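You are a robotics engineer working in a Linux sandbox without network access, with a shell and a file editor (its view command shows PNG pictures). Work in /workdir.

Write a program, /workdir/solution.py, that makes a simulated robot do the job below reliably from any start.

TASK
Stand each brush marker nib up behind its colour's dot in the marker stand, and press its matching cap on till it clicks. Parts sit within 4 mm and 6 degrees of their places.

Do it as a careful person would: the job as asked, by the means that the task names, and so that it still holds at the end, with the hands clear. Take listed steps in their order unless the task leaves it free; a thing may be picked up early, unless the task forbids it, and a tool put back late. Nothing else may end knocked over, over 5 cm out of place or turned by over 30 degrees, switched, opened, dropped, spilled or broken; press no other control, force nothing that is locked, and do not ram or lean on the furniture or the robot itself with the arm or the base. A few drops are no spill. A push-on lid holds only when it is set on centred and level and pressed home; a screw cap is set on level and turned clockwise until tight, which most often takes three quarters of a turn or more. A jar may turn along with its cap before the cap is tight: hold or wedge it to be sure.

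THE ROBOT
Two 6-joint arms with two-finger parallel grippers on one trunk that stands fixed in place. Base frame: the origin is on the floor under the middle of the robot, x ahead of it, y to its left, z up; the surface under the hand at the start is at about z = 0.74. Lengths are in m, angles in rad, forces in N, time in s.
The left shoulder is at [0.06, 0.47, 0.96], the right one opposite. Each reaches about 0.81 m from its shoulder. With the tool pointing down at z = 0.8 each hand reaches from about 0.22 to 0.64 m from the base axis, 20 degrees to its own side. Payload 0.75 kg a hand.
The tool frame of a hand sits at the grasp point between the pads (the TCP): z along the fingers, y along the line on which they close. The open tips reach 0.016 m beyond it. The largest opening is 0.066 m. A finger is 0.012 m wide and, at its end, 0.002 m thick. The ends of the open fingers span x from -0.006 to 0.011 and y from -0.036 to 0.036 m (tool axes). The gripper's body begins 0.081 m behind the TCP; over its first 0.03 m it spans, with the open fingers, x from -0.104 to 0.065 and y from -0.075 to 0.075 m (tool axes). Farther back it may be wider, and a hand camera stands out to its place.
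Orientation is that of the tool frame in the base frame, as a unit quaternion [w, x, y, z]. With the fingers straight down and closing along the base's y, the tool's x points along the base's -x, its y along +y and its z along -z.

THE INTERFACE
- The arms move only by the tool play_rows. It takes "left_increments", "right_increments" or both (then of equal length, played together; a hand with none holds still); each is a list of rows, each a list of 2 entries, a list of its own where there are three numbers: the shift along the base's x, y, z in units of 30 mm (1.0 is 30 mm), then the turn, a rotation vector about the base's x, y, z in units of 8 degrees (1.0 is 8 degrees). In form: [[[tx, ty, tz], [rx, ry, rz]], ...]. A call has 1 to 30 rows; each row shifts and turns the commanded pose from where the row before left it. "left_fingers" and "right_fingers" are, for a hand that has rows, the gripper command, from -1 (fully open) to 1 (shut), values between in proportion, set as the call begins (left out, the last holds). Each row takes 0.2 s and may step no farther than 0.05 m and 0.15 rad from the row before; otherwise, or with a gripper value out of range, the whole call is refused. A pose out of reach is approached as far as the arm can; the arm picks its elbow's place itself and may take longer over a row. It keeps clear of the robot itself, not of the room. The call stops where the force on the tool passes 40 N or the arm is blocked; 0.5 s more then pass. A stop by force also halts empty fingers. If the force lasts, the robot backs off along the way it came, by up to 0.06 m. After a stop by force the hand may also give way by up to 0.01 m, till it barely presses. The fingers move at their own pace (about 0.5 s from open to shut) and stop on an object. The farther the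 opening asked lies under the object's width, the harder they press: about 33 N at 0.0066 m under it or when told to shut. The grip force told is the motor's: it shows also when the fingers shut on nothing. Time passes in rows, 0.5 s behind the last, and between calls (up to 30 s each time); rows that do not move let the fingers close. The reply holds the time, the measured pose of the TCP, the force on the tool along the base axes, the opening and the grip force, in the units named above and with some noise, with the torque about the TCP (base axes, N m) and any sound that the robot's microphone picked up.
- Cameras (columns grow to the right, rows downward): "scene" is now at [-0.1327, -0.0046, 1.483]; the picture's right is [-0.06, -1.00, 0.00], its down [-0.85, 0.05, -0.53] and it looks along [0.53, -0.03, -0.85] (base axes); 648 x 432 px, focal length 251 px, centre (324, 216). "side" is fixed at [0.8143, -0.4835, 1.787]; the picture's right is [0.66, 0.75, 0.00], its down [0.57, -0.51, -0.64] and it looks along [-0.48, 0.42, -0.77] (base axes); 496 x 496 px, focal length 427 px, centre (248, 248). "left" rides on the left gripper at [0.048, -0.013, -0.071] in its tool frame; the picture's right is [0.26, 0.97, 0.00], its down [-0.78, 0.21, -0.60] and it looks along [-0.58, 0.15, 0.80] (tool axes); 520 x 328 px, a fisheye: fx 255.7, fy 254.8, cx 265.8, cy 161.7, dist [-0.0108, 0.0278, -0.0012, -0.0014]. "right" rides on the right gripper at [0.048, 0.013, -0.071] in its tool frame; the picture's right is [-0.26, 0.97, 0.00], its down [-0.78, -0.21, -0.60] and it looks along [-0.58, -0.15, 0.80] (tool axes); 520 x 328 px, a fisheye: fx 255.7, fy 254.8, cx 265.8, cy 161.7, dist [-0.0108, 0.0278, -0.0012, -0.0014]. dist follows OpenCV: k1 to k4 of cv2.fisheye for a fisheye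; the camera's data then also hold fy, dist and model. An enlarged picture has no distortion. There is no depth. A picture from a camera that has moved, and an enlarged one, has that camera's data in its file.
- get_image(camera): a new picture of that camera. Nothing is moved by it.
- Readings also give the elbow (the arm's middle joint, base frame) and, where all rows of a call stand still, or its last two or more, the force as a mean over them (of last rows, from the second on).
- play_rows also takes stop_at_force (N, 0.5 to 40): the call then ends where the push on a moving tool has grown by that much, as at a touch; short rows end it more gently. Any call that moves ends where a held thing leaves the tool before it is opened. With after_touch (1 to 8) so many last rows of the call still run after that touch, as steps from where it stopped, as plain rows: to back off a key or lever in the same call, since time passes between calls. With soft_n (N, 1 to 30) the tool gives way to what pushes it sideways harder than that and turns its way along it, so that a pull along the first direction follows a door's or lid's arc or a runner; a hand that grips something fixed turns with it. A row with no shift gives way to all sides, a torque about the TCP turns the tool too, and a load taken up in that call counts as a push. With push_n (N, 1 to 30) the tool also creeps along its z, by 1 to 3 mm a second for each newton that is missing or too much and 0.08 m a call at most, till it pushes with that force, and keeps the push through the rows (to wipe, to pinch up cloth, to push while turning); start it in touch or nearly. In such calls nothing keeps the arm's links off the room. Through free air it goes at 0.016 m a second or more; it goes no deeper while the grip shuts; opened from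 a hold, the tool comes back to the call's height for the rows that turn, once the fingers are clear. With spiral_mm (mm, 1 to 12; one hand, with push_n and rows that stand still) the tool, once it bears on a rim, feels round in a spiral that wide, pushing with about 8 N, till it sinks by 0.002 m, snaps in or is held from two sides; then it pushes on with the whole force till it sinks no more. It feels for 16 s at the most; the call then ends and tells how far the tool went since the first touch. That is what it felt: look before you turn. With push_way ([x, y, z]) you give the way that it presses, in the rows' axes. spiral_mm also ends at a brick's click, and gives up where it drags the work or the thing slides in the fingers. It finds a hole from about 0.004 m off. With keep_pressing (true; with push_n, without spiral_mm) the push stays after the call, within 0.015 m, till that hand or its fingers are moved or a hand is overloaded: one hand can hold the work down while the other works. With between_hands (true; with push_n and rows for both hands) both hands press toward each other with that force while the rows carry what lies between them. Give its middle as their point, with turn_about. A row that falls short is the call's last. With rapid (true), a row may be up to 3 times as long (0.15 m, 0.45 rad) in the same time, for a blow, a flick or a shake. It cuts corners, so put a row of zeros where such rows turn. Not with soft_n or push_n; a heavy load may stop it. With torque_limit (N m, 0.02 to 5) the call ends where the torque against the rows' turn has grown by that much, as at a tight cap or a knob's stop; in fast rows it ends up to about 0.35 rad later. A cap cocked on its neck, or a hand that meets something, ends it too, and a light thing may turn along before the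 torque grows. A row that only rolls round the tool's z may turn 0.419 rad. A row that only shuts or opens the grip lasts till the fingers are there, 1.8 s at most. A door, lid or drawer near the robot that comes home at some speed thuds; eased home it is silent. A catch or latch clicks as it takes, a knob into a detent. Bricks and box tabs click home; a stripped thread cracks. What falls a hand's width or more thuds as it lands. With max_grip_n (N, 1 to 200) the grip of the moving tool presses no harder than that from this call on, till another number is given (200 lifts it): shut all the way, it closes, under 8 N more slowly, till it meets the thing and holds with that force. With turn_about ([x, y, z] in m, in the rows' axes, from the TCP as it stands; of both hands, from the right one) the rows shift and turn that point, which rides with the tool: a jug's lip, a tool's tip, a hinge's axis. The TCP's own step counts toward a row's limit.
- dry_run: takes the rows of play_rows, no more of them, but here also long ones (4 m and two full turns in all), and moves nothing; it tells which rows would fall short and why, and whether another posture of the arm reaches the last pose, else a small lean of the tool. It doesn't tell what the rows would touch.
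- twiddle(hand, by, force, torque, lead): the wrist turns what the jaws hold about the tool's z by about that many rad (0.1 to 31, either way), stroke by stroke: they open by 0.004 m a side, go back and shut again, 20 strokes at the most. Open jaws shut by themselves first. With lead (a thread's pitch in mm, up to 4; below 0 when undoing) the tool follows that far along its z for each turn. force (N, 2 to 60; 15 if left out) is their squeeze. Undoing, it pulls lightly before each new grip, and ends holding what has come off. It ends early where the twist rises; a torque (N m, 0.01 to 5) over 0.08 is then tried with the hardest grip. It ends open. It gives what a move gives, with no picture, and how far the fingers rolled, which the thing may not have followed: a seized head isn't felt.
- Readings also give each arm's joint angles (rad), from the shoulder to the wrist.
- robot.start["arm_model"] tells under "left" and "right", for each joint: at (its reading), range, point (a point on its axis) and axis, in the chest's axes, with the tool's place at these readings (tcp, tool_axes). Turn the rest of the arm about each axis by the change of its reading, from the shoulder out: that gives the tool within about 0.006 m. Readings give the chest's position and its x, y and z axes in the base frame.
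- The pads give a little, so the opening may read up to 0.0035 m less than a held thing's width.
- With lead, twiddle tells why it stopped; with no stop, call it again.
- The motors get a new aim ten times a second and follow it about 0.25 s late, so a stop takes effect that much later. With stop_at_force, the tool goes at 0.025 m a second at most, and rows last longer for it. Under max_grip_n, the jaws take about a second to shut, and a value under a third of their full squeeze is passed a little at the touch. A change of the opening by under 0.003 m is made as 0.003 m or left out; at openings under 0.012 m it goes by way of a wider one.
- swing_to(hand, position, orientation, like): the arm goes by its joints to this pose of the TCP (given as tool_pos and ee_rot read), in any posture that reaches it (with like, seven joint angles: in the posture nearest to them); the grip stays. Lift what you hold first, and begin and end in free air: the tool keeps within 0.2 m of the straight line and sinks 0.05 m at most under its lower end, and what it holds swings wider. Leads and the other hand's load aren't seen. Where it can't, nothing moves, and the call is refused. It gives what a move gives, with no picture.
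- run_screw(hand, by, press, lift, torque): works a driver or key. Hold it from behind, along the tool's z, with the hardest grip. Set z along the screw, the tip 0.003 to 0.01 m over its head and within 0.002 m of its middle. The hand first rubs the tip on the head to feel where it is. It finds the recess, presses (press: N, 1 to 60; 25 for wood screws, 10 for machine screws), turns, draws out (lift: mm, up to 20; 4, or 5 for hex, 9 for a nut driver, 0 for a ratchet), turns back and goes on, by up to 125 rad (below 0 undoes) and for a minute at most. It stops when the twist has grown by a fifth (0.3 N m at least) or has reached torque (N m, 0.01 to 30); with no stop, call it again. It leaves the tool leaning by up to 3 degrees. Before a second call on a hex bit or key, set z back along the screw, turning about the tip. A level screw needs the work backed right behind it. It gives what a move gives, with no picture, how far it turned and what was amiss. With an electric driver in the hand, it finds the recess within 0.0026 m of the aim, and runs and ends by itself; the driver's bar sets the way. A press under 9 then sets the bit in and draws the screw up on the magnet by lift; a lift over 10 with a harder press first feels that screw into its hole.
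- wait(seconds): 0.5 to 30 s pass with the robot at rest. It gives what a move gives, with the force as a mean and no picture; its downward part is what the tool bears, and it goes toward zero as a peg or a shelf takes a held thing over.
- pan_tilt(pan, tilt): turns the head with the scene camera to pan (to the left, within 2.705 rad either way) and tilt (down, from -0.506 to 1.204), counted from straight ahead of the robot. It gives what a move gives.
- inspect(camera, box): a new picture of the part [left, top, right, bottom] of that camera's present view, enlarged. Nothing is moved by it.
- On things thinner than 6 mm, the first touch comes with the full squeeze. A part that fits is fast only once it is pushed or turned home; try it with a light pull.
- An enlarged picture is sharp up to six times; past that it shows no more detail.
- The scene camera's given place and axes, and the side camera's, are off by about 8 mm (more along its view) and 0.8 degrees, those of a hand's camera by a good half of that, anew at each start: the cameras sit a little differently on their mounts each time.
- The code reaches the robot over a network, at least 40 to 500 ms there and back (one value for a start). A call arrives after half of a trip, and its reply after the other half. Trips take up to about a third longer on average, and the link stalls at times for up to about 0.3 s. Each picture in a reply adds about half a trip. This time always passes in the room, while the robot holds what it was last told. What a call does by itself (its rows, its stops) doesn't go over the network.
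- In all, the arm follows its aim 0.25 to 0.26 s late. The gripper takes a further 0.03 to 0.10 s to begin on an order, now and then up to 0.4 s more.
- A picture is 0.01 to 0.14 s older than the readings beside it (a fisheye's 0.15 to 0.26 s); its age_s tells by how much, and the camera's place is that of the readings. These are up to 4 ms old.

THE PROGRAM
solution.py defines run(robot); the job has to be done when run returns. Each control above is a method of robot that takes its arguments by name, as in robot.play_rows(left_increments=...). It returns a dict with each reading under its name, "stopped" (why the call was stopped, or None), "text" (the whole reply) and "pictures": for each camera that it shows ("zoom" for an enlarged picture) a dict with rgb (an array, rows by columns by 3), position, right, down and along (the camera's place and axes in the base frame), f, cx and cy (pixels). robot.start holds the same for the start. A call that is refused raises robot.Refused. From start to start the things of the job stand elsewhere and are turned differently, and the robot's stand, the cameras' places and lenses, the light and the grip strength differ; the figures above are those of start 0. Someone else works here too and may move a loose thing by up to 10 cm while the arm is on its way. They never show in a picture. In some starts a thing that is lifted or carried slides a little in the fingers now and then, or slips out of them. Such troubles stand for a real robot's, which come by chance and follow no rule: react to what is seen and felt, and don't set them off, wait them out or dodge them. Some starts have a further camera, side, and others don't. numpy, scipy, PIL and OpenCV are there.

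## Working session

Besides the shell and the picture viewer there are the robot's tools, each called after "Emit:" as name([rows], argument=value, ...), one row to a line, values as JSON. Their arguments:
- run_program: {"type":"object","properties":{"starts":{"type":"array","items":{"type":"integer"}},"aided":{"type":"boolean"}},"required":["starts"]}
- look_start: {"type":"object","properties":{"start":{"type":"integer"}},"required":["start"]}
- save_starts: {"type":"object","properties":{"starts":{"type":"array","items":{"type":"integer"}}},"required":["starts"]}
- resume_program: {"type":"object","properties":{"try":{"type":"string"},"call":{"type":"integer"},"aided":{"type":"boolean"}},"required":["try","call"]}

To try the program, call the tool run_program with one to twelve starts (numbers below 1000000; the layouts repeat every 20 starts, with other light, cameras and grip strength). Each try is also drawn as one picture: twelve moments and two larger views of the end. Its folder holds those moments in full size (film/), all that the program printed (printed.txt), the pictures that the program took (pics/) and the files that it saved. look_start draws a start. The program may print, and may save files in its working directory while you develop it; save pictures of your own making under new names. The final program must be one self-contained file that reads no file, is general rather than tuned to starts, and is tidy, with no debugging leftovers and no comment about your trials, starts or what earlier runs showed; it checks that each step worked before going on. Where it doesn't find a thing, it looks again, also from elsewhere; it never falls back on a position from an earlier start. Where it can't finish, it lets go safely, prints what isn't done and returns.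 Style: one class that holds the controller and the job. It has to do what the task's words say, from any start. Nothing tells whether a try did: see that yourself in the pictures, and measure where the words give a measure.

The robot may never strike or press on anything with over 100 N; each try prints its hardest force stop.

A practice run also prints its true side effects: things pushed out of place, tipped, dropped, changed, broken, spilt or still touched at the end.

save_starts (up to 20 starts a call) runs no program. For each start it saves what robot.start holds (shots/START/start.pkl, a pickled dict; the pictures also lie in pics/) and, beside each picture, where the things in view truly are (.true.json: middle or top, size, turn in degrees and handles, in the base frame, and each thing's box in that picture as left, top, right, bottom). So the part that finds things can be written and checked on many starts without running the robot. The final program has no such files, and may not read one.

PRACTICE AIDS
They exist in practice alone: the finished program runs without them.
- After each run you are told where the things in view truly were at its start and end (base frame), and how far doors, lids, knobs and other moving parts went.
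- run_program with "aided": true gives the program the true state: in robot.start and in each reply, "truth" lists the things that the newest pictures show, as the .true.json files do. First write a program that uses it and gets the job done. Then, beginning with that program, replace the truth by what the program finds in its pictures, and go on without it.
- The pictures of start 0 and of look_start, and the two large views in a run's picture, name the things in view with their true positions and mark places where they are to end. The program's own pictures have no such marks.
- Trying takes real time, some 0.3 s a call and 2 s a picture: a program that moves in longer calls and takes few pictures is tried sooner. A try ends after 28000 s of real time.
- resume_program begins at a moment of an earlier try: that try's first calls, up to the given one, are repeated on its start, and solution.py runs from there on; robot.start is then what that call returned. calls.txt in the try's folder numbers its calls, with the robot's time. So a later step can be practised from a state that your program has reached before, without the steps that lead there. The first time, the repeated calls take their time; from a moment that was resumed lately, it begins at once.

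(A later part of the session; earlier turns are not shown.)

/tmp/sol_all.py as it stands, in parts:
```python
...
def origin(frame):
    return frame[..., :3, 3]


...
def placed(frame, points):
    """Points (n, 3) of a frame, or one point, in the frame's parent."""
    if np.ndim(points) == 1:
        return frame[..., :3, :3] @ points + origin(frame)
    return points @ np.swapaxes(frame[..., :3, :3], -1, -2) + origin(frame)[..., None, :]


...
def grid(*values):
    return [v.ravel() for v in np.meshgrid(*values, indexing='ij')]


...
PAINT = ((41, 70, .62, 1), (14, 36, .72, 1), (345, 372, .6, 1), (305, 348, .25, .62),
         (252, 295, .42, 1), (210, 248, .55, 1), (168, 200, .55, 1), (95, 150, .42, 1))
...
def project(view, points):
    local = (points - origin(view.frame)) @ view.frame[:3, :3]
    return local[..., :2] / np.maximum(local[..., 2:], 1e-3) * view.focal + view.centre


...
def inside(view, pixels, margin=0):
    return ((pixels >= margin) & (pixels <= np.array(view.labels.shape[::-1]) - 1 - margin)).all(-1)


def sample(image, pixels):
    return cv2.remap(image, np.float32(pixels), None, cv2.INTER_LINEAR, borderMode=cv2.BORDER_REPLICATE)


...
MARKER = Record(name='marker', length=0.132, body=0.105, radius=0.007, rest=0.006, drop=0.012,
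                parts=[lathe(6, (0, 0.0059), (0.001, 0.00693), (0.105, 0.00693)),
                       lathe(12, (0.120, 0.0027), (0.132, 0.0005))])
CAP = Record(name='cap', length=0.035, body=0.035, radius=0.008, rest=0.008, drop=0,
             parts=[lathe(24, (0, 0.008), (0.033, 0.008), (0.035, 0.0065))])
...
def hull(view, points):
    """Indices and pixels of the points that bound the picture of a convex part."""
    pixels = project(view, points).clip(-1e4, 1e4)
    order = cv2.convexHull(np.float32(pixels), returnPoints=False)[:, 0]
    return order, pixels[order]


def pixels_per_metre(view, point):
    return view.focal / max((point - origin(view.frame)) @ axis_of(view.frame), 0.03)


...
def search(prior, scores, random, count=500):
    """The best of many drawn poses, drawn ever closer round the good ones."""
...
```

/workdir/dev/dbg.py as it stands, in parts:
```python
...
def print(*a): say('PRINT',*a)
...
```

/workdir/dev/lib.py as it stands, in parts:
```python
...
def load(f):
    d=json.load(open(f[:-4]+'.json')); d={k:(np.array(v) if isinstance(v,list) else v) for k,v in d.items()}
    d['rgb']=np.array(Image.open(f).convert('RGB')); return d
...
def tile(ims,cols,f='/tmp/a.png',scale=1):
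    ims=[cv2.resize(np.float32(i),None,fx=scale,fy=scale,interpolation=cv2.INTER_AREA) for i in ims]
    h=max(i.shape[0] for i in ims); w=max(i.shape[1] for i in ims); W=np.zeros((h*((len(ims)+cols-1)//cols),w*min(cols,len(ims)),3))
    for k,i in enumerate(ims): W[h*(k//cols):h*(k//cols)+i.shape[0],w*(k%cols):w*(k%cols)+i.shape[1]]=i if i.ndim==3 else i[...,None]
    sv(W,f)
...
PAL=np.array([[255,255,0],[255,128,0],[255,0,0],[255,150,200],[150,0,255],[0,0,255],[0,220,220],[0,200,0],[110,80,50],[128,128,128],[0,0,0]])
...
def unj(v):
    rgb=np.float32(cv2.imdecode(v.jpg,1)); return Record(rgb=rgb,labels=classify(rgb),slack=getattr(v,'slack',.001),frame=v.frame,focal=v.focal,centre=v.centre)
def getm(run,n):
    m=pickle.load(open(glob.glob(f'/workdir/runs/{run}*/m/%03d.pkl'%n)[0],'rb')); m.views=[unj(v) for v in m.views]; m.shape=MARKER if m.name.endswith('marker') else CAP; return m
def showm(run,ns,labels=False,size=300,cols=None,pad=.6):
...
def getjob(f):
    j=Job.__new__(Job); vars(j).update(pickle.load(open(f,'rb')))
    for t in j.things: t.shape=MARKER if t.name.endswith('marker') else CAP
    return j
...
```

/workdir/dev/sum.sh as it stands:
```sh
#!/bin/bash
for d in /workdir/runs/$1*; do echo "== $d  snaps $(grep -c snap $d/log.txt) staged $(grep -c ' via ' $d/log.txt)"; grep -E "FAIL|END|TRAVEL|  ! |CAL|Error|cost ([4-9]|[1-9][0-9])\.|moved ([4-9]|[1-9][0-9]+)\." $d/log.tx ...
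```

```bash
cd /workdir; dev/sum.sh 015; cat runs/015_start5/log.txt | cut -c1-170 | grep -vE "settle|lower|evidence" | head -70
```

```text
== /workdir/runs/015_start19  snaps 8 staged 4
134/59 CAL 0.9498305862333442 stand [570.9  -1.4 792.3] yaw -90
134/63 PLAN yellow marker left lean 0 cam below s 92 cost 4.0 at [65.5 28.3 75.4]  cpu 0.1
242/118   ! {'stopped': 'stopped in row 4 (right hand): the held thing left the tool; the commanded pose is now the measured one', 'heard': 'thud'}
242/118 FAIL orange marker stopped in row 4 (right hand): the held thing left the tool; the commanded pose is now the measured one ['stand_marker', 'thread', 'line_up', 'travel', 'travel', '
251/121  TRAVEL off right [  7.3   1.7  14.7   1.  -30.6 -11.2]
286/135  TRAVEL off right [ -1.1   2.1  14.    6.6 -23.1   7.7]
292/138 PLAN orange marker right lean -14 cam above s 40 cost 4.5 at [ 62.4 -25.9  75.4] via [43.5 -8.6 75.4] up 0 cpu 0.8
847/430 FAIL pink cap it is no longer where it was ['pick']
938/483 PLAN purple marker right lean 0 cam below s 92 cost 5.1 at [ 65.8 -28.7  75.4]  cpu 0.1
1652/862 END [] real 1507 cpu 91
== /workdir/runs/015_start26  snaps 8 staged 3
114/58 CAL 0.9984617165352973 stand [493.4  28.9 793.6] yaw 37
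297/205 FAIL pink marker it has missed its seat ['stand_marker', 'check_engaged']
362/252 FAIL pink marker it has missed its seat ['stand_marker', 'check_engaged']
651/478 PLAN purple marker right lean -28 cam below s 40 cost 5.0 at [ 59.3 -22.6  75.6] via [36.6  7.2 75.6] up 0 cpu 1.8
784/573 PLAN teal marker right lean -28 cam above s 40 cost 5.6 at [ 48.1 -22.3  75.6] via [38.   8.3 75.6] up 0 cpu 1.8
1216/886 END [] real 1240 cpu 89
== /workdir/runs/015_start31  snaps 8 staged 6
136/61 CAL 1.079927962834284 stand [566.8 -66.2 791.4] yaw -92
136/65 PLAN yellow marker left lean 0 cam above s 40 cost 8.9 at [65.8 21.6 75.3] via [49.7  9.9 75.3] up 0 cpu 0.5
226/100  TRAVEL off right [ -2.6   4.1  14.2  20.2 -12.3   2.2]
294/143  TRAVEL off right [  5.   -0.4  15.4  18.1 -18.9 -10.2]
370/186  TRAVEL off left [  1.3  -0.2  15.5  -8.6 -13.8  10.1]
1040/568 FAIL blue marker it has missed its seat ['stand_marker', 'check_engaged']
1193/661 PLAN green marker left lean 0 cam above s 40 cost 4.4 at [60.6 22.5 75.3] via [46.3 12.8 75.3] up 0 cpu 1.8
1719/946 END [] real 1599 cpu 94
== /workdir/runs/015_start35  snaps 8 staged 5
118/60 CAL 1.2349045077034828 stand [565.3  33.2 793.4] yaw -91
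190/110 PLAN orange marker right lean -14 cam above s 40 cost 4.1 at [ 58.8 -26.1  75.5] via [40.3 -5.5 75.5] up 0 cpu 0.8
765/475 PLAN purple marker right lean -14 cam above s 40 cost 5.4 at [ 64.8 -25.4  75.5] via [ 45.9 -33.2  75.5] up 0 cpu 1.0
955/600 FAIL teal marker it has missed its seat ['stand_marker', 'check_engaged']
1020/643 FAIL teal marker it has missed its seat ['stand_marker', 'check_engaged']
1090/686 FAIL teal marker it has missed its seat ['stand_marker', 'check_engaged']
1253/792 FAIL green marker it has missed its seat ['stand_marker', 'check_engaged']
1609/1033 END [] real 1526 cpu 95
== /workdir/runs/015_start36  snaps 8 staged 3
125/59 CAL 1.085140188070336 stand [449.   75.  792.1] yaw 29
329/218 FAIL pink marker it has missed its seat ['stand_marker', 'check_engaged']
677/476 PLAN purple marker right lean 0 cam above s 40 cost 4.4 at [ 55.8 -24.3  75.4] via [ 39.1 -19.1  75.4] up 0 cpu 2.1
814/570 PLAN teal marker right lean 28 cam above s 92 cost 5.4 at [ 44.7 -24.6  75.4] via [37.9 22.6 75.4] up 0 cpu 2.3
1272/867 END [] real 1275 cpu 86
== /workdir/runs/015_start5  snaps 1 staged 0
122/59 CAL 1.9488708417905451 stand [520.2 -19.1 793.5] yaw -6
185/103 FAIL red marker it is no longer where it was ['pick']
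216/124 FAIL red marker it is not to be seen in the fingers ['stand_marker', 'thread', 'line_up', 'check_hold']
253/143 FAIL red marker it is no longer where it was ['pick']
273/153 FAIL red marker it is no longer where it was ['pick']
293/163 FAIL red marker it is no longer where it was ['pick']
313/173 FAIL red marker it is no longer where it was ['pick']
378/220 FAIL yellow marker it is no longer where it was ['pick']
    raise RuntimeError('it is no longer where it was')
RuntimeError: it is no longer where it was
    except Exception as e: say(s.t(),'FAIL',name,e,[x.name for x in traceback.extract_tb(e.__traceback__)][2:]); s.snap('fail'); s.fails=getattr(s,'fails',0)+1; assert s.fails<MAXFAIL; raise
AssertionError
378/220 END [('yellow marker', 'loose'), ('red marker', 'loose'), ('purple marker', 'loose'), ('blue marker', 'loose'), ('teal marker', 'loose'), ('green marker', 'loose'), ('yellow cap', 'l
122/59 CAL 1.9488708417905451 stand [520.2 -19.1 793.5] yaw -6
122/59 ADV pink marker loose
122/63  m1 examine pink marker tilt 90.0 like [87] sh [88] err [-0.3  0.6 -0. ] 90
122/63  m2 right_way_round pink marker d [ 0. -0.  0.] turn 0.0 tilt 90.0 like [87] sh [85] err [-0.3  0.6 -0. ] 90
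122/63 PLAN pink marker right lean 12 cam below s 92 cost 0.7 at [ 47.7 -17.6  75.5]  cpu 0.2
140/66  m3 pick pink marker d [ 0.1  0.1 -0. ] turn 0.1 tilt 90.0 like [46] sh [59] err [-0.3  0.4  0. ] 90
149/70   lift [ 472.6 -134.   800.9] F [-0.7, -0.7, -2.5] gap 0.0129 26.1 true [ 474.2 -164.1  791.5] 90 in hand [27.5 -0.4 15.5]
155/77  m4 check_hold pink marker d [-0.5 -0.4 -1. ] turn 0.2 tilt 0.4 like [59  0 37] sh [66  0 41] err [ 0.2 -1.1 -1. ] 0
155/77  m5 check_hold pink marker d [-0.4 -0.4 -1.2] turn 0.2 tilt 0.4 like [59  0 37] sh [65  0 40] err [ 0.3 -1.2 -1.2] 0
159/83  m6 check_hold pink marker d [ 0.9 -0.1  0.4] turn 0.2 tilt 0.1 like [60  0 38] sh [65  0 41] err [ 0.6 -1.4 -0.6] 0
159/83  m7 check_hold pink marker d [ 0.4 -0.   0.7] turn 0.1 tilt 0.2 like [58  0 38] sh [64  0 42] err [ 0.3 -1.2 -0.3] 0
166/89  m8 check_hold pink marker d [-0.5  1.1  0.1] turn 0.2 tilt 0.6 like [38  0 36] sh [50  0 41] err [ 0.7 -1.6 -0.6] 1
166/89  m9 check_hold pink marker d [ 0.3  1.  15.7] turn 0.1 tilt 0.4 like [58  0 30] sh [46  0 30] err [  1.1  -1.6 -12. ] 1
177/96  m10 check_seat pink marker d [-0.5 -0.  -0. ] turn 0.3 tilt 0.3 like [35  0 51] sh [64  0 60] err [-0.  -0.4 -0. ] 0
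177/96   -> pink marker home
177/96 ADV red marker loose
177/100  m11 examine red marker tilt 90.0 like [80] sh [89] err [1.6 0.2 0. ] 90
177/100  m12 right_way_round red marker d [0. 0. 0.] turn 0.0 tilt 90.0 like [79] sh [89] err [ 1.7  0.2 -0. ] 90
177/100 PLAN red marker left lean 12 cam below s 92 cost 0.7 at [52.8 40.2 75.5]  cpu 0.2
185/103  m13 pick red marker d [-5.1 14.3 -0. ] turn 1.7 tilt 90.2 like [18] sh [22] err [-2.2 13.1 -2.6] 90
185/103 FAIL red marker it is no longer where it was ['advance', 'advance', 'pick']
PRINT red marker: it is no longer where it was
191/105 ADV red marker loose
191/109  m14 examine red marker tilt 90.0 like [80] sh [88] err [1.6 0.2 0. ] 90
191/109  m15 right_way_round red marker d [-0.  0.  0.] turn 0.0 tilt 90.0 like [79] sh [88] err [ 1.6  0.2 -0. ] 90
191/109 PLAN red marker left lean 12 cam below s 92 cost 0.7 at [52.8 40.2 75.5]  cpu 0.2
198/112  m16 pick red marker d [-3.7  0.1 -0. ] turn 2.4 tilt 90.4 like [9] sh [21] err [-2.6  0.2 -0.7] 90
208/117   lift [521.9 359.6 800.4] F [0.0, -0.2, -3.2] gap 0.0129 25.7 true [526.2 388.9 790.5] 90 in hand [26.5  3.7 16.1]
216/124  m17 check_hold red marker d [-2.1  1.3  0.6] turn 1.1 tilt 1.0 like [ 1  7 -1] sh [4 4 4] err [-21.5 -81.8 -87. ] 0
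216/124  m18 check_hold red marker d [ 8.5  1.1 36.7] turn 7.5 tilt 7.6 like [ 0 25 16] sh [ 4 21 14] err [-20.4 -82.6 -51.5] 0
216/124 FAIL red marker it is not to be seen in the fingers ['advance', 'advance', 'stand_marker', 'thread', 'line_up', 'check_hold']
PRINT red marker: it is not to be seen in the fingers
221/126   lift [459.5   0.7 939.8] F [1.3, -1.2, -2.7] gap 0.0129 26.0 true [489.2  82.9 997.5] 0 in hand [-58.2  86.8  -6.3]
243/136  m19 check_seat red marker d [-0. -0.  0.] turn 0.2 tilt 0.2 like [0 0 0] sh [2 0 0] err [   7.4 -325.8   45. ] 90
243/136 ADV red marker loose
243/140  m20 examine red marker tilt 90.0 like [92] sh [95] err [1.2 0.  0. ] 90
243/140  m21 right_way_round red marker d [0. 0. 0.] turn 0.0 tilt 90.0 like [91] sh [95] err [ 1.2 -0.  -0. ] 90
243/140 PLAN red marker left lean 20 cam below s 40 cost 2.8 at [46.4 31.1 75.5]  cpu 0.3
253/143  m22 pick red marker d [-17.7   4.8  -0. ] turn 5.4 tilt 90.7 like [23] sh [19] err [-15.   -4.9   1.9] 90
253/143 FAIL red marker it is no longer where it was ['advance', 'advance', 'pick']
PRINT red marker: it is no longer where it was
263/146 ADV red marker loose
263/150  m23 examine red marker tilt 90.0 like [92] sh [95] err [ 1.2 -0.   0. ] 90
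263/150  m24 right_way_round red marker d [-0.  0.  0.] turn 0.0 tilt 90.0 like [91] sh [95] err [ 1.2 -0.  -0. ] 90
263/150 PLAN red marker left lean 20 cam below s 40 cost 2.8 at [46.4 31.1 75.5]  cpu 0.2
273/153  m25 pick red marker d [0. 0. 0.] turn 0.0 tilt 90.0 like [0] sh [0] err [ 1.2 -0.   0. ] 90
273/153 FAIL red marker it is no longer where it was ['advance', 'advance', 'pick']
PRINT red marker: it is no longer where it was
283/156 ADV red marker loose
283/160  m26 examine red marker tilt 90.0 like [92] sh [95] err [ 1.2 -0.   0. ] 90
283/160  m27 right_way_round red marker d [-0.  0.  0.] turn 0.0 tilt 90.0 like [91] sh [95] err [ 1.2 -0.  -0. ] 90
283/160 PLAN red marker left lean 20 cam below s 40 cost 2.8 at [46.4 31.1 75.5]  cpu 0.2
293/163  m28 pick red marker d [0. 0. 0.] turn 0.0 tilt 90.0 like [0] sh [0] err [ 1.2 -0.   0. ] 90
293/163 FAIL red marker it is no longer where it was ['advance', 'advance', 'pick']
PRINT red marker: it is no longer where it was
303/166 ADV red marker loose
303/170  m29 examine red marker tilt 90.0 like [91] sh [95] err [ 1.2 -0.   0. ] 90
303/170  m30 right_way_round red marker d [-0.  0.  0.] turn 0.0 tilt 90.0 like [91] sh [95] err [ 1.2 -0.  -0. ] 90
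303/170 PLAN red marker left lean 20 cam below s 40 cost 2.8 at [46.4 31.1 75.5]  cpu 0.2
313/173  m31 pick red marker d [-19.8   6.   -0. ] turn 2.7 tilt 90.4 like [21] sh [21] err [-17.7  -6.2   2.1] 90
313/173 FAIL red marker it is no longer where it was ['advance', 'advance', 'pick']
PRINT red marker: it is no longer where it was
323/176 ADV orange marker loose
323/180  m32 examine orange marker tilt 90.0 like [82] sh [89] err [0.3 0.3 0. ] 90
323/180  m33 right_way_round orange marker d [-0.  0.  0.] turn 0.0 tilt 90.0 like [81] sh [88] err [0.3 0.3 0. ] 90
323/180 PLAN orange marker right lean 0 cam below s 92 cost 1.4 at [ 58.9 -17.5  75.5]  cpu 0.2
332/183  m34 pick orange marker d [-0.4 -0.4 -0. ] turn 0.1 tilt 90.0 like [32] sh [45] err [-0.1  0.7 -0.1] 90
342/188   lift [ 583.2 -133.   801.1] F [-0.9, 0.0, -2.9] gap 0.0129 25.5 true [ 586.2 -163.1  789.5] 90 in hand [30.1 -0.6 12. ]
349/195  m35 check_hold orange marker d [-0.3  0.1  1.2] turn 0.5 tilt 0.8 like [54  0 24] sh [69  0 36] err [-0.8 -0.2  1.1] 1
349/195  m36 check_hold orange marker d [-3.   0.5 -4.7] turn 0.4 tilt 0.7 like [63  0 20] sh [53  0 34] err [-3.4  0.3 -4.8] 1
```

```bash
cd /workdir && for r in 26 31 35 36; do grep -B6 "FAIL.*missed its seat" runs/015_start$r/log.txt | grep -E "check_hold|lower" | tail -n 20 | cut -c1-175 | awk 'NR<=10'; echo; done; grep -B12 -A22 "847/430 FAIL" runs/015_start19/log.txt | cut -c1-175 | grep -v evidence
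```

```text
291/199  m37 check_hold pink marker d [ 0.6 -1.   0.7] turn 0.8 tilt 0.7 like [56 84 20] sh [55 56 33] err [ 0.4  0.1 -0.6] 0
294/200   lower [-0.3 -0.4 26.1] F [-4.5, -3.0, 1.0] gap 0.013 30.2 true [471.4  26.9 854.6] 1 in hand [-20.4  -0.7  20.3]
296/201   lower [-0.6 -0.2 19.5] F [-4.1, -4.2, 2.6] gap 0.013 30.1 true [471.4  25.9 846.6] 1 in hand [-22.1  -0.8  19.7]
297/202   lower [-0.6 -0.5  8.1] F [-5.0, -3.8, 0.8] gap 0.013 29.5 true [471.4  25.9 834.6] 1 in hand [-22.6  -0.8  20.2]
297/205  m38 check_hold pink marker d [ 1.9 -1.7 -1.8] turn 1.0 tilt 0.9 like [30 58 13] sh [39 35 23] err [ 1.1  0.4 -0.7] 1
297/205  m39 check_hold pink marker d [ 1.5 -2.3 19.5] turn 1.4 tilt 1.5 like [42 73 22] sh [30 39 14] err [ 1.1 -0.2 -6.4] 1
357/247   lower [ 1.3  0.1 30.3] F [1.2, 1.4, 2.0] gap 0.013 30.3 true [472.4  25.9 857.6] 1 in hand [27.   1.2 19.9]
359/248   lower [ 0.2  0.9 23.3] F [1.3, 0.3, 1.5] gap 0.013 29.7 true [472.4  26.9 850.6] 1 in hand [27.1  0.1 19.8]
362/249   lower [ 0.3  0.8 13.5] F [0.7, 0.1, 2.1] gap 0.0128 30.0 true [472.4  26.9 841.6] 1 in hand [26.3  0.1 19.6]
362/252  m48 check_hold pink marker d [-0.3 -2.1 -0.1] turn 0.9 tilt 0.7 like [34 64 16] sh [34 52 21] err [-0.6  0.2 -0.6] 1

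1032/562  m117 check_hold blue marker d [-0.2 -0.1 -0.3] turn 0.2 tilt 0.1 like [57 84 36] sh [72 47 25] err [-0.6  1.1 -0.3] 1
1036/563   lower [-0.3 -0.2 29.1] F [-4.8, -1.2, 3.4] gap 0.013 33.0 true [ 577.8 -121.2  854.4] 0 in hand [26.4 -1.  21.8]
1038/564   lower [-0.4  0.5 21.4] F [-3.6, 0.1, 1.3] gap 0.013 33.2 true [ 576.8 -121.2  846.4] 1 in hand [27.  -0.7 20.9]
1040/565   lower [-0.5 -0.6  8.7] F [-2.0, 0.4, 2.0] gap 0.013 32.9 true [ 577.8 -121.2  833.4] 0 in hand [26.8 -1.1 22.2]
1040/568  m118 check_hold blue marker d [-1.2  1.4 -1.5] turn 0.8 tilt 0.8 like [39 55 32] sh [58 30 25] err [-1.3  1.  -0.8] 0
1040/568  m119 check_hold blue marker d [-1.2  1.1 21.3] turn 0.3 tilt 0.1 like [52 66 41] sh [51 30 18] err [-2.1  1.1 -5.1] 0

955/600  m130 check_hold teal marker d [1.9 1.3 0. ] turn 1.0 tilt 0.5 like [35 58 19] sh [53 27 26] err [ 0.3  1.6 -0.5] 1
955/600  m131 check_hold teal marker d [ 0.9  0.7 20.8] turn 0.5 tilt 0.2 like [57 75 29] sh [48 30 23] err [-0.1  1.4 -6.8] 1
1012/637  m139 check_hold teal marker d [0.8 0.3 2.3] turn 0.2 tilt 0.2 like [57 81 49] sh [59 64 57] err [0.1 1.  0.6] 0
1016/638   lower [-0.5  0.2 27.8] F [-0.3, -0.2, 1.4] gap 0.013 33.3 true [574.3 -57.8 854.4] 0 in hand [26.9 -0.1 16.3]
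1017/639   lower [ 1.2  0.9 23.1] F [-2.5, -0.8, 2.2] gap 0.013 32.9 true [575.3 -56.8 848.4] 1 in hand [28.   0.4 17. ]
1020/640   lower [ 1.1  1.  12.1] F [-4.0, -1.9, 0.8] gap 0.013 33.1 true [575.3 -56.8 838.4] 1 in hand [27.   0.4 16.7]
1020/643  m140 check_hold teal marker d [-1.3  1.  -0.9] turn 0.1 tilt 0.2 like [34 60 45] sh [55 30 51] err [-0.3  1.4  0.2] 1
1020/643  m141 check_hold teal marker d [-1.9 -0.1 18.3] turn 1.0 tilt 0.7 like [57 74 44] sh [47 35 46] err [-0.7  1.1 -7.7] 1
1080/680  m149 check_hold teal marker d [ 0.6 -0.5  0.9] turn 0.2 tilt 0.1 like [59 81 50] sh [59 59 55] err [0.1 1.  0.9] 0
1085/681   lower [ 0.5  0.7 30.8] F [0.9, 1.5, 1.5] gap 0.013 33.4 true [575.3 -57.8 856.4] 1 in hand [27.4 -0.7 15.6]

325/213   lower [-0.3  0.3 29.6] F [-2.5, -2.3, 1.5] gap 0.0129 32.6 true [427.   78.  856.1] 0 in hand [26.6 -0.2 20.2]
326/214   lower [-0.8  0.3 23.5] F [-5.6, -5.0, 1.1] gap 0.0129 33.2 true [427.   78.  850.1] 0 in hand [26.6 -0.2 20. ]
329/215   lower [-0.1 -1.   9.4] F [-5.6, -4.0, 1.4] gap 0.0129 33.8 true [427.   78.  837.1] 0 in hand [25.1 -0.1 20.9]
329/218  m40 check_hold pink marker d [-0.3 -0.   1.1] turn 0.5 tilt 0.6 like [31 58 34] sh [35 52 30] err [ 0.2 -1.5 -0.4] 0
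329/218  m41 check_hold pink marker d [-0.6  0.  19.5] turn 0.2 tilt 0.3 like [49 73 41] sh [28 52 25] err [-0.2 -1.9 -9.1] 0

831/425  m91 right_way_round pink cap d [ 0.9 -2.7 -0. ] turn 0.3 tilt 89.8 like [78] sh [78] err [ 1.2  1.9 -2.1] 90
840/427  m92 examine pink cap tilt 89.7 like [94 85 91] sh [96 86 98] err [ 3.3  0.8 -1.3] 90
840/427  m93 right_way_round pink cap d [-0. -0.  0.] turn 0.0 tilt 90.0 like [94] sh [94] err [0.6 0.1 0. ] 90
840/427  m94 right_way_round pink cap d [ 0.9 -2.7 -0. ] turn 0.3 tilt 89.8 like [78] sh [78] err [ 1.2  1.9 -2.1] 90
840/427  m95 right_way_round pink cap d [ 1.3 -1.1  0. ] turn 0.1 tilt 90.0 like [95] sh [88] err [1.5 1.5 0.2] 90
840/427 PLAN pink cap left lean 12 cam above s 24 cost 1.3 at [44.4 28.6 75.6]  cpu 0.1
847/430  m96 pick pink cap d [ 0. -0.  0.] turn 0.0 tilt 90.0 like [0] sh [0] err [  5.6 -29.9   0. ] 90
847/430 FAIL pink cap it is no longer where it was ['advance', 'advance', 'pick']
PRINT pink cap: it is no longer where it was
854/432 ADV pink cap loose
854/436  m97 examine pink cap tilt 90.0 like [94] sh [94] err [ 0.5 -0.2  0. ] 90
854/436  m98 right_way_round pink cap d [-0. -0.  0.] turn 0.0 tilt 90.0 like [94] sh [94] err [ 0.5 -0.2  0. ] 90
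862/438  m99 examine pink cap tilt 90.5 like [94 81] sh [ 98 100] err [ 3.5  1.  -1.9] 90
862/438  m100 right_way_round pink cap d [-0. -0.  0.] turn 0.0 tilt 90.0 like [94] sh [94] err [ 0.5 -0.2  0. ] 90
862/438  m101 right_way_round pink cap d [ 2.  -2.9  0. ] turn 0.1 tilt 90.0 like [76] sh [100] err [ 1.8  2.6 -1.7] 90
865/440  m102 examine pink cap tilt 90.4 like [94 81 82] sh [ 94 100  98] err [ 3.6  1.4 -2.1] 90
865/440  m103 right_way_round pink cap d [0. 0. 0.] turn 0.0 tilt 90.0 like [94] sh [94] err [ 0.6 -0.2  0. ] 90
865/440  m104 right_way_round pink cap d [ 2.  -2.9  0. ] turn 0.1 tilt 90.0 like [76] sh [100] err [ 1.8  2.6 -1.7] 90
865/440  m105 right_way_round pink cap d [ 2.6 -2.5  0. ] turn 0.2 tilt 90.0 like [76] sh [96] err [ 2.1  2.6 -1.6] 90
865/440 PLAN pink cap left lean 0 cam below s 16 cost 3.2 at [43.9 31.5 75.6]  cpu 0.1
870/443  m106 pick pink cap d [ 2.6 -2.7 -0. ] turn 0.0 tilt 90.0 like [91] sh [91] err [ 2.9  2.6 -0.7] 90
872/444  settle [-0.5  1.2 -0.7] 2s
875/445  settle [-0.9 -0.6  0.6] 3s
880/447   lift [441.2 315.9 806. ] F [0.0, -0.9, -1.8] gap 0.014 33.5 true [440.9 318.6 794.3] 91 in hand [-0.6  0.7 12. ]
```

```bash
cd /workdir && grep -B14 -A32 "242/118 FAIL" runs/015_start19/log.txt | cut -c1-185 | grep -v evidence
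```

```text
195/93  m8 check_hold yellow marker d [-1.1  2.5 -0.6] turn 1.5 tilt 1.6 like [41 35 48] sh [50 39 48] err [ 0.1  1.3 -0.9] 1
195/93  m9 check_hold yellow marker d [-1.1  2.6 -0.7] turn 1.6 tilt 1.6 like [41 35 49] sh [60 39 47] err [ 0.1  1.3 -1. ] 1
208/100  m10 check_seat yellow marker d [-0.6 -0.6 -0.5] turn 0.6 tilt 0.6 like [38 48 40] sh [60 63 49] err [-0.1  0.1 -0.5] 0
208/100   -> yellow marker home
208/100 ADV orange marker loose
208/104  m11 examine orange marker tilt 90.0 like [84] sh [91] err [ 0.1 -0.8  0. ] 90
208/104  m12 right_way_round orange marker d [ 0.  -0.1  0. ] turn 0.1 tilt 90.0 like [84] sh [90] err [ 0.1 -0.7 -0. ] 90
208/104 PLAN orange marker right lean 12 cam below s 92 cost 3.4 at [ 60.  -29.5  75.4]  cpu 0.1
221/107  m13 pick orange marker d [-1.1 -1.7 -0. ] turn 0.2 tilt 89.9 like [46] sh [61] err [-0.9  0.9 -0.5] 90
227/111  settle [-0.1  0.  -0.2] 7s
234/114  settle [1.5 0.2 2.3] 6s
239/116   lift [ 598.8 -247.9  804.1] F [1.2, 0.4, -2.4] gap 0.0125 32.8 true [ 601.9 -279.4  790.3] 90 in hand [28.  -0.6 20.2]
242/118   ! {'stopped': 'stopped in row 4 (right hand): the held thing left the tool; the commanded pose is now the measured one', 'heard': 'thud'}
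242/118 FAIL orange marker stopped in row 4 (right hand): the held thing left the tool; the commanded pose is now the measured one ['advance', 'advance', 'stand_marker', 'thread', 'line
PRINT orange marker: stopped in row 4 (right hand): the held thing left the tool; the commanded pose is now the measured one
251/121  TRAVEL off right [  7.3   1.7  14.7   1.  -30.6 -11.2]
253/125  m14 check_seat orange marker d [ 0.3 -0.6 -0.2] turn 0.9 tilt 0.9 like [ 0  0 -1] sh [4 2 1] err [-45.7 333.5  44.8] 90
253/125 ADV orange marker loose
286/135  TRAVEL off right [ -1.1   2.1  14.    6.6 -23.1   7.7]
292/138  m15 examine orange marker tilt 90.0 like [38] sh [86] err [-0.2 -0.7  0. ] 90
292/138  m16 right_way_round orange marker d [ 0.  0. -0.] turn 0.0 tilt 90.0 like [38] sh [85] err [-0.2 -0.7  0. ] 90
292/138 PLAN orange marker right lean -14 cam above s 40 cost 4.5 at [ 62.4 -25.9  75.4] via [43.5 -8.6 75.4] up 0 cpu 0.8
303/141  m17 pick orange marker d [-0.6  1.  -0. ] turn 0.0 tilt 90.0 like [58] sh [72] err [-0.8 -1.7  0.1] 90
305/142  settle [ 0.8 -0.6 -1. ] 2s
310/144  settle [-0.9 -1.4 -0.7] 4s
315/146   lift [ 617.6 -278.7  798.1] F [-0.9, 0.4, -2.1] gap 0.0129 33.1 true [ 625.9 -246.4  788.3] 90 in hand [30.1  0.3 17.4]
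320/148  settle [-1.1 -1.1 -2. ] 2s
324/150  settle [ 0.9  0.2 -0.3] 3s
336/154   -> orange marker loose
336/154 ADV orange marker loose
336/158  m18 examine orange marker tilt 90.0 like [92] sh [93] err [0.  0.6 0. ] 90
336/158  m19 right_way_round orange marker d [-0. -0.  0.] turn 0.0 tilt 90.0 like [92] sh [93] err [ 0.   0.6 -0. ] 90
336/158 PLAN orange marker left lean 20 cam below s 92 cost 1.4 at [43.3 -3.2 75.4]  cpu 0.1
349/161  m20 pick orange marker d [ 1.4 -0.9 -0. ] turn 0.0 tilt 90.0 like [52] sh [62] err [ 1.4  1.4 -0.4] 90
351/162  settle [-0.2  1.1  0.6] 2s
356/164  settle [ 1.5  1.  -0.8] 5s
361/166   lift [433.2  14.3 799.5] F [-1.1, -0.8, -2.7] gap 0.0129 32.0 true [434.9 -20.4 789.3] 90 in hand [29.   0.7 21.6]
369/173  m21 check_hold orange marker d [-0.4 -1.  -2. ] turn 0.5 tilt 0.4 like [ 0 41 48] sh [ 0 40 71] err [ 0.9  0.1 -0. ] 0
369/173  m22 check_hold orange marker d [-0.4 -0.9 -2.2] turn 0.5 tilt 0.4 like [ 0 41 48] sh [ 0 40 72] err [ 1.   0.2 -0.2] 0
374/174  settle [-0.4 -0.4 -0.9] 5s
374/178  m23 check_hold orange marker d [ 0.5 -0.1  0.4] turn 0.2 tilt 0.2 like [ 0 39 51] sh [ 0 36 47] err [ 0.2 -0.4  0.5] 0
374/178  m24 check_hold orange marker d [ 0.4 -0.4  0.5] turn 0.2 tilt 0.2 like [ 0 39 51] sh [ 0 37 48] err [ 0.1 -0.6  0.6] 0
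379/179   lower [-0.8  0.2 26.9] F [-2.5, 3.0, 2.1] gap 0.0129 33.3 true [582.9  87.6 854.3] 0 in hand [28.  -0.3 21.4]
381/180   lower [-0.2  0.2 20.1] F [-3.1, 5.0, 2.1] gap 0.0129 32.8 true [582.9  88.6 847.3] 0 in hand [28.4  0.3 21.1]
```

```bash
cd /workdir && cat > /tmp/v.py <<'E'
exec(open('/workdir/dev/lib.py').read())
showm('015_start19',[15,11,99,100],labels=True,size=300,cols=4)
m=getm('015_start19',15); v=m.views[0]
for off in np.linspace(-.008,.008,9):
    p=placed(m.fit.frame,np.array([[0,0,.05]]))+np.array([off,0,0]); c=sample(v.rgb,project(v,p)[None]); print(off,c[0,0],cv2.cvtColor(c,cv2.COLOR_RGB2HSV)[0,0])
E
python3 /tmp/v.py; grep -h "examine.*marker" runs/01[2-5]*/log.txt | awk '{for(i=1;i<=NF;i++) if($i=="like"){gsub(/[\[\]]/,"",$(i+1)); if($(i+1)+0<70) print}}' | cut -c1-120
```

```text
-0.008 [127.0859  67.4102  37.5938] [ 19.9904   0.7042 127.0859]
-0.006 [210.5479 127.5166  88.9375] [ 19.0341   0.5776 210.5479]
-0.004 [209.6133 124.9062  84.8086] [ 19.277    0.5954 209.6133]
-0.002 [215.2285 129.2285  87.2285] [ 19.6875   0.5947 215.2285]
0.0 [214.3486 128.3486  86.3486] [ 19.6875   0.5972 214.3486]
0.002 [215.7578 127.0625  77.9766] [ 21.3756   0.6386 215.7578]
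0.004 [208.5625 107.1104  39.1602] [ 24.067    0.8122 208.5625]
0.006 [212.3223 104.3223  26.3223] [ 25.1613   0.876  212.3223]
0.008 [208.5391 104.9766  26.1328] [ 25.9346   0.8747 208.5391]
294/154 m14 examine red marker tilt 90.0 like 62 sh [73] err [1.1 0.2 0. ] 90
982/697 m98 examine green marker tilt 90.0 like 50 sh [65] err [ 2.2 -0.6 0. ] 90
988/699 m100 examine green marker tilt 90.4 like 48 90] sh [67 84] err [ 0.8 -0.6 1.6] 90
995/704 m103 examine green marker tilt 90.0 like 50 sh [65] err [ 2.2 -0.6 0. ] 90
1000/706 m105 examine green marker tilt 92.6 like 46 93] sh [62 69] err [-0.8 0.5 3.2] 90
1007/711 m108 examine green marker tilt 90.0 like 50 sh [62] err [ 2.2 -0.5 0. ] 90
1012/713 m110 examine green marker tilt 91.1 like 50 95] sh [58 84] err [ 1.5 -1.1 0.5] 90
1019/718 m113 examine green marker tilt 90.0 like 50 sh [60] err [ 2.2 -0.6 0. ] 90
1024/720 m115 examine green marker tilt 89.8 like 48 89] sh [66 83] err [ 0.8 -0.8 1.2] 90
1030/725 m118 examine green marker tilt 90.0 like 50 sh [64] err [ 2.2 -0.7 0. ] 90
1036/727 m120 examine green marker tilt 90.5 like 49 94] sh [59 85] err [ 1.4 -1.4 0.6] 90
1043/732 m123 examine green marker tilt 90.0 like 50 sh [66] err [ 2.2 -0.6 0. ] 90
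1048/734 m125 examine green marker tilt 90.2 like 49 94] sh [57 77] err [ 0.2 -2.6 1.7] 90
134/63 m1 examine yellow marker tilt 90.0 like 69 sh [75] err [ 1.4 -0.2 0. ] 90
292/138 m15 examine orange marker tilt 90.0 like 38 sh [86] err [-0.2 -0.7 0. ] 90
401/196 m28 examine red marker tilt 90.0 like 63 sh [73] err [1.1 0.2 0. ] 90
1013/524 m122 examine blue marker tilt 90.0 like 59 sh [66] err [1.9 0.4 0. ] 90
1151/602 m142 examine green marker tilt 90.0 like 53 sh [54] err [ 1.4 -0.1 0. ] 90
1160/604 m144 examine green marker tilt 89.5 like 53 94] sh [42 87] err [ 0.4 -0.1 0.8] 90
1184/659 m141 examine green marker tilt 90.0 like 59 sh [59] err [ 3.4 0.1 -0. ] 90
1193/661 m143 examine green marker tilt 89.1 like 58 93] sh [60 86] err [ 2.9 -0.2 0.1] 90
854/532 m113 examine blue marker tilt 90.0 like 68 sh [78] err [ 0.6 -0.2 -0. ] 90
1165/744 m163 examine green marker tilt 90.0 like 52 sh [66] err [ 0.5 0.1 -0. ] 90
1172/746 m165 examine green marker tilt 89.9 like 52 94] sh [68 86] err [ 1.1 0.1 -0.3] 90
1277/808 m179 examine green marker tilt 90.0 like 58 sh [57] err [ 0.5 0.3 -0. ] 90
1284/810 m181 examine green marker tilt 89.2 like 57 60] sh [49 42] err [ 1.2 0.2 -0.8] 90
```

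View /tmp/a.png

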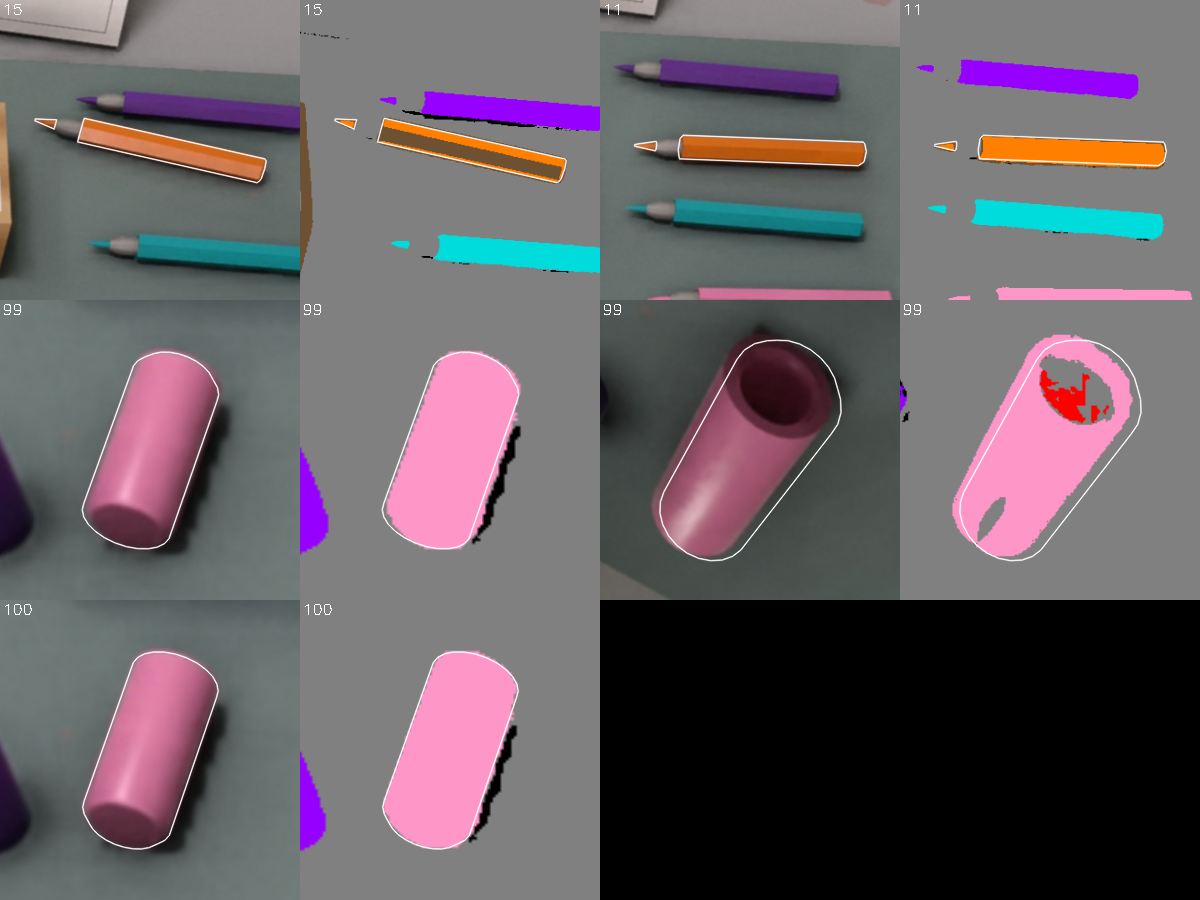

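```bash
cd /workdir && cat > /tmp/v.py <<'E'
exec(open('/workdir/dev/lib.py').read())
H=[np.zeros((360,100)) for _ in range(10)]; worst=[]
for d in sorted(glob.glob('/workdir/runs/01[2-5]*')):
    run=d.split('/')[-1]; j=getjob(sorted(glob.glob(d+'/s/*'))[-1]) if glob.glob(d+'/s/*') else None
    for f in sorted(glob.glob(d+'/m/*.pkl')):
        m=pickle.load(open(f,'rb'))
        if m.who not in('examine','pick','check_seat','check_hold'): continue
        if m.who=='check_hold' and int(f[-7:-4])%4: continue
        shape=MARKER if m.name.endswith('marker') else CAP
        for k,v in enumerate(m.views):
            if k>=len(m.fit.shares) or m.fit.shares[k]<.55: continue
            v=unj(v); mask=np.zeros(v.labels.shape,np.uint8); cv2.fillConvexPoly(mask,np.int32(hull(v,placed(m.fit.frame,shape.parts[0]))[1]),1)
            r=1+2*int(.0025*pixels_per_metre(v,origin(m.fit.frame))); mask=cv2.erode(mask,np.ones((r,r)))>0
            hsv=cv2.cvtColor(v.rgb,cv2.COLOR_RGB2HSV); p=hsv[mask&(hsv[...,2]>50)]
            if len(p)<50: continue
            H[m.colour]+=np.histogram2d(p[:,0],p[:,1],[360,100],[[0,360],[0,1.0001]])[0]/len(p)
            worst.append(((v.labels[mask&(hsv[...,2]>50)]==m.colour).mean(),run,f[-7:-4],k,m.name,m.who))
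            if j is not None and m.who=='check_seat':
                pts=np.column_stack(grid(np.linspace(-.14,.14,40),[.03,.037,-.002],[0])); px=project(v,placed(j.stand,pts)); ok=inside(v,px)
                if ok.any(): p=sample(hsv,px[ok][None])[0]; H[8]+=np.histogram2d(p[:,0],p[:,1],[360,100],[[0,360],[0,1.0001]])[0]/120/6
                e=placed(inv(j.stand),origin(v.frame)); pts=np.column_stack(grid(np.linspace(-.14,.14,40),[.045*np.sign(e[1])],[-.01,-.02,-.03])); px=project(v,placed(j.stand,pts)); ok=inside(v,px)
                if ok.any() and abs(e[1])>.1: p=sample(hsv,px[ok][None])[0]; H[9]+=np.histogram2d(p[:,0],p[:,1],[360,100],[[0,360],[0,1.0001]])[0]/120/6
pickle.dump(H,open('/tmp/H.pkl','wb'))
for w in sorted(worst)[:16]: print('%.2f'%w[0],*w[1:])
E
python3 /tmp/v.py; cat > /tmp/v2.py <<'E'
exec(open('/workdir/dev/lib.py').read())
H=pickle.load(open('/tmp/H.pkl','rb')); ims=[]
for grp in (range(8),(8,9)):
    im=np.zeros((360,100,3))
    for c in grp: im=np.maximum(im,(np.log10(H[c]+1e-9)+3.3).clip(0,2.5)[...,None]/2.5*(PAL[c]*.8+50 if c<8 else np.array([[255,200,0],[0,200,255]][c-8])))
    im=np.uint8(cv2.resize(np.roll(im,60,0).transpose(1,0,2).copy(),None,fx=4,fy=4,interpolation=0))
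    for a,b,l,h in PAINT: cv2.rectangle(im,((a+60)%360*4,int(l*400)),(((a+60)%360+b-a)*4,int(h*400)),(255,255,255))
    ims.append(im)
tile(ims,1)
E
python3 /tmp/v2.py
```

```text
0.00 013_start5 052 2 red cap check_hold
0.01 012_start0 043 0 orange cap pick
0.03 015_start31 149 0 green marker pick
0.09 013_start5 040 0 orange cap pick
0.11 015_start31 006 0 yellow marker pick
0.14 015_start31 113 0 blue marker pick
0.14 015_start36 025 0 red marker pick
0.15 015_start36 088 2 red cap check_hold
0.18 012_start0 073 0 blue marker pick
0.20 013_start2 018 0 red marker pick
0.20 013_start9 040 2 yellow cap check_hold
0.21 015_start19 191 0 teal cap pick
0.24 013_start9 077 0 blue marker pick
0.25 013_start2 073 0 blue marker pick
0.25 015_start19 124 0 blue marker pick
0.26 013_start5 016 0 red marker pick
```

View /tmp/a.png

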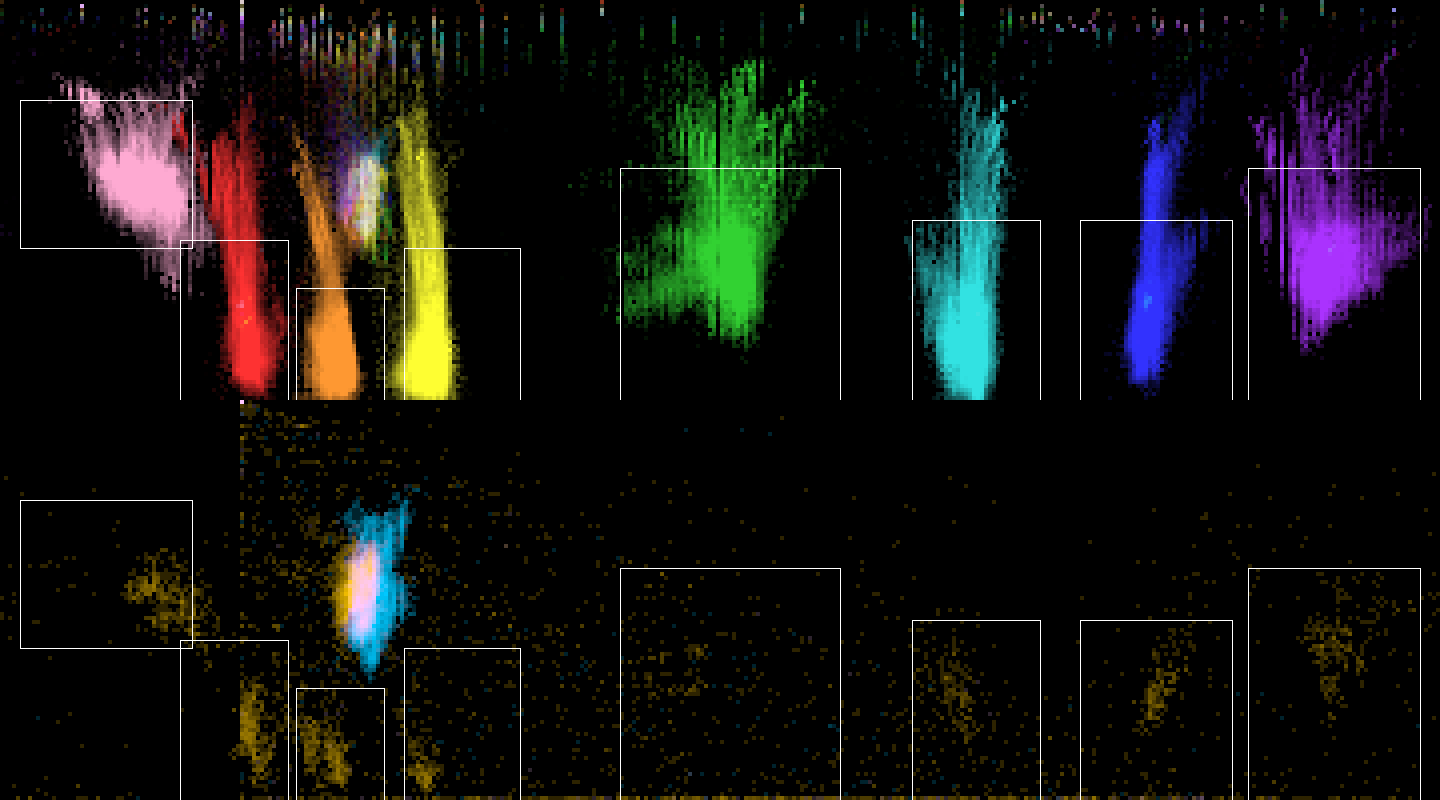

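```bash
cd /workdir && cp -r dev/p /tmp/p_015 && grep -h "check_seat" runs/01[2-5]*/log.txt | python3 -c "
import sys,re
R=[]
for l in sys.stdin:
    m=re.search(r'check_seat (\w+ \w+) d \[(.*?)\].*tilt (\S+) like \[(.*?)\] sh \[(.*?)\]',l); sh=sorted(map(int,m[5].split()))[::-1]; d=list(map(float,m[2].split())); R.append((sh[1],sh,m[1],m[4],round(sum(x*x for x in d)**.5,1),float(m[3]),d))
print(len(R)); [print(r) for r in sorted(R)[:9]]; print(); [print(r) for r in sorted(R,key=lambda r:-r[4])[:5]]; print(); [print(r) for r in sorted(R,key=lambda r:-r[5])[:3]]"
grep -h "check_hold" runs/01[3-5]*/log.txt | python3 -c "
import sys,re
R=[]
for l in sys.stdin:
    m=re.search(r'check_hold (\w+ \w+) d \[(.*?)\].*tilt (\S+) like \[(.*?)\] sh \[(.*?)\]',l); sh=sorted(map(int,m[5].split()))[::-1]; R.append((sum(sh),sh,m[1],m[4]))
print(len(R)); [print(r) for r in sorted(R)[:7]]"
```

```text
158
(0, [0, 0, 0], 'blue marker', '0 0 0', 0.0, 0.0, [-0.0, -0.0, -0.0])
(0, [0, 0, 0], 'green marker', '0 0 0', 0.0, 0.0, [0.0, 0.0, 0.0])
(0, [0, 0, 0], 'orange cap', '0 0 0', 0.0, 0.0, [0.0, 0.0, 0.0])
(0, [0, 0, 0], 'pink marker', '0 0 0', 0.0, 0.0, [-0.0, -0.0, -0.0])
(0, [0, 0, 0], 'pink marker', '0 0 0', 0.0, 0.0, [0.0, 0.0, -0.0])
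(0, [0, 0, 0], 'pink marker', '0 0 0', 0.0, 0.0, [0.0, 0.0, 0.0])
(0, [0, 0, 0], 'purple marker', '0 0 0', 0.0, 0.0, [-0.0, -0.0, 0.0])
(0, [0, 0, 0], 'teal marker', '0 0 0', 0.0, 0.0, [-0.0, 0.0, 0.0])
(0, [0, 0, 0], 'teal marker', '0 0 0', 0.0, 0.0, [0.0, -0.0, 0.0])

(35, [62, 35, 0], 'orange marker', '47  0 55', 3.9, 0.8, [-0.3, -0.0, -3.9])
(50, [64, 50, 27], 'purple marker', '22 51 43', 2.9, 2.1, [2.1, -1.8, -0.7])
(32, [41, 32, 24], 'pink marker', '23 44 37', 2.6, 2.3, [-1.4, -2.1, -0.8])
(72, [76, 72, 53], 'blue cap', '67 54 77', 2.4, 0.3, [-0.2, -1.3, 2.0])
(74, [82, 74, 51], 'teal cap', '67 55 76', 2.3, 0.0, [0.6, 0.6, 2.1])

(32, [41, 32, 24], 'pink marker', '23 44 37', 2.6, 2.3, [-1.4, -2.1, -0.8])
(50, [64, 50, 27], 'purple marker', '22 51 43', 2.9, 2.1, [2.1, -1.8, -0.7])
(43, [54, 43, 39], 'teal marker', '36 48 49', 1.4, 1.5, [-1.1, -0.8, -0.4])Traceback (most recent call last):
  File "<string>", line 5, in <module>
    m=re.search(r'check_hold (\w+ \w+) d \[(.*?)\].*tilt (\S+) like \[(.*?)\] sh \[(.*?)\]',l); sh=sorted(map(int,m[5].split()))[::-1]; R.append((sum(sh),sh,m[1],m[4]))
                                                                                                                  ~^^^
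TypeError: 'NoneType' object is not subscriptable
```

```bash
cd /workdir && diff -rq dev/p /tmp/p_015; grep -h " m[0-9]* check_seat" runs/01[2-5]*/log.txt | python3 -c "
import sys,re
R=[]
for l in sys.stdin:
    m=re.search(r'check_seat (\w+ \w+) d \[(.*?)\].*tilt (\S+) like \[(.*?)\] sh \[(.*?)\]',l); sh=sorted(map(int,m[5].split()))[::-1]; R.append((sum(sh),sh,m[1],m[4]))
R.sort(); print([r[0] for r in R[:30]]); [print(r) for r in R[11:18]]"
grep -h " m[0-9]* check_hold" runs/01[3-5]*/log.txt | python3 -c "
import sys,re
R=[]
for l in sys.stdin:
    m=re.search(r'check_hold (\w+ \w+) d \[(.*?)\].*tilt (\S+) like \[(.*?)\] sh \[(.*?)\]',l); sh=sorted(map(int,m[5].split()))[::-1]; R.append((sum(sh),sh,m[1],m[4]))
print(len(R)); [print(r) for r in sorted(R)[:8]]"
```

```text
[0, 0, 0, 0, 0, 0, 0, 0, 0, 0, 2, 7, 97, 97, 116, 119, 123, 124, 127, 127, 130, 130, 131, 132, 133, 134, 134, 136, 136, 137]
(7, [4, 2, 1], 'orange marker', ' 0  0 -1')
(97, [41, 32, 24], 'pink marker', '23 44 37')
(97, [62, 35, 0], 'orange marker', '47  0 55')
(116, [44, 38, 34], 'pink marker', '33 54 55')
(119, [64, 39, 16], 'blue marker', ' 8 49 50')
(123, [51, 39, 33], 'blue marker', '33 38 51')
(124, [64, 60, 0], 'pink marker', '35  0 51')
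598
(12, [4, 4, 4], 'red marker', ' 1  7 -1')
(20, [15, 5, 0], 'orange cap', '10  4  0')
(39, [21, 14, 4], 'red marker', ' 0 25 16')
(56, [39, 17, 0], 'orange cap', ' 0 61 39')
(66, [40, 26, 0], 'orange marker', ' 0 41 41')
(66, [40, 26, 0], 'orange marker', ' 0 43 40')
(70, [41, 29, 0], 'orange cap', ' 0 57 38')
(76, [46, 30, 0], 'pink marker', '58  0 30')
```

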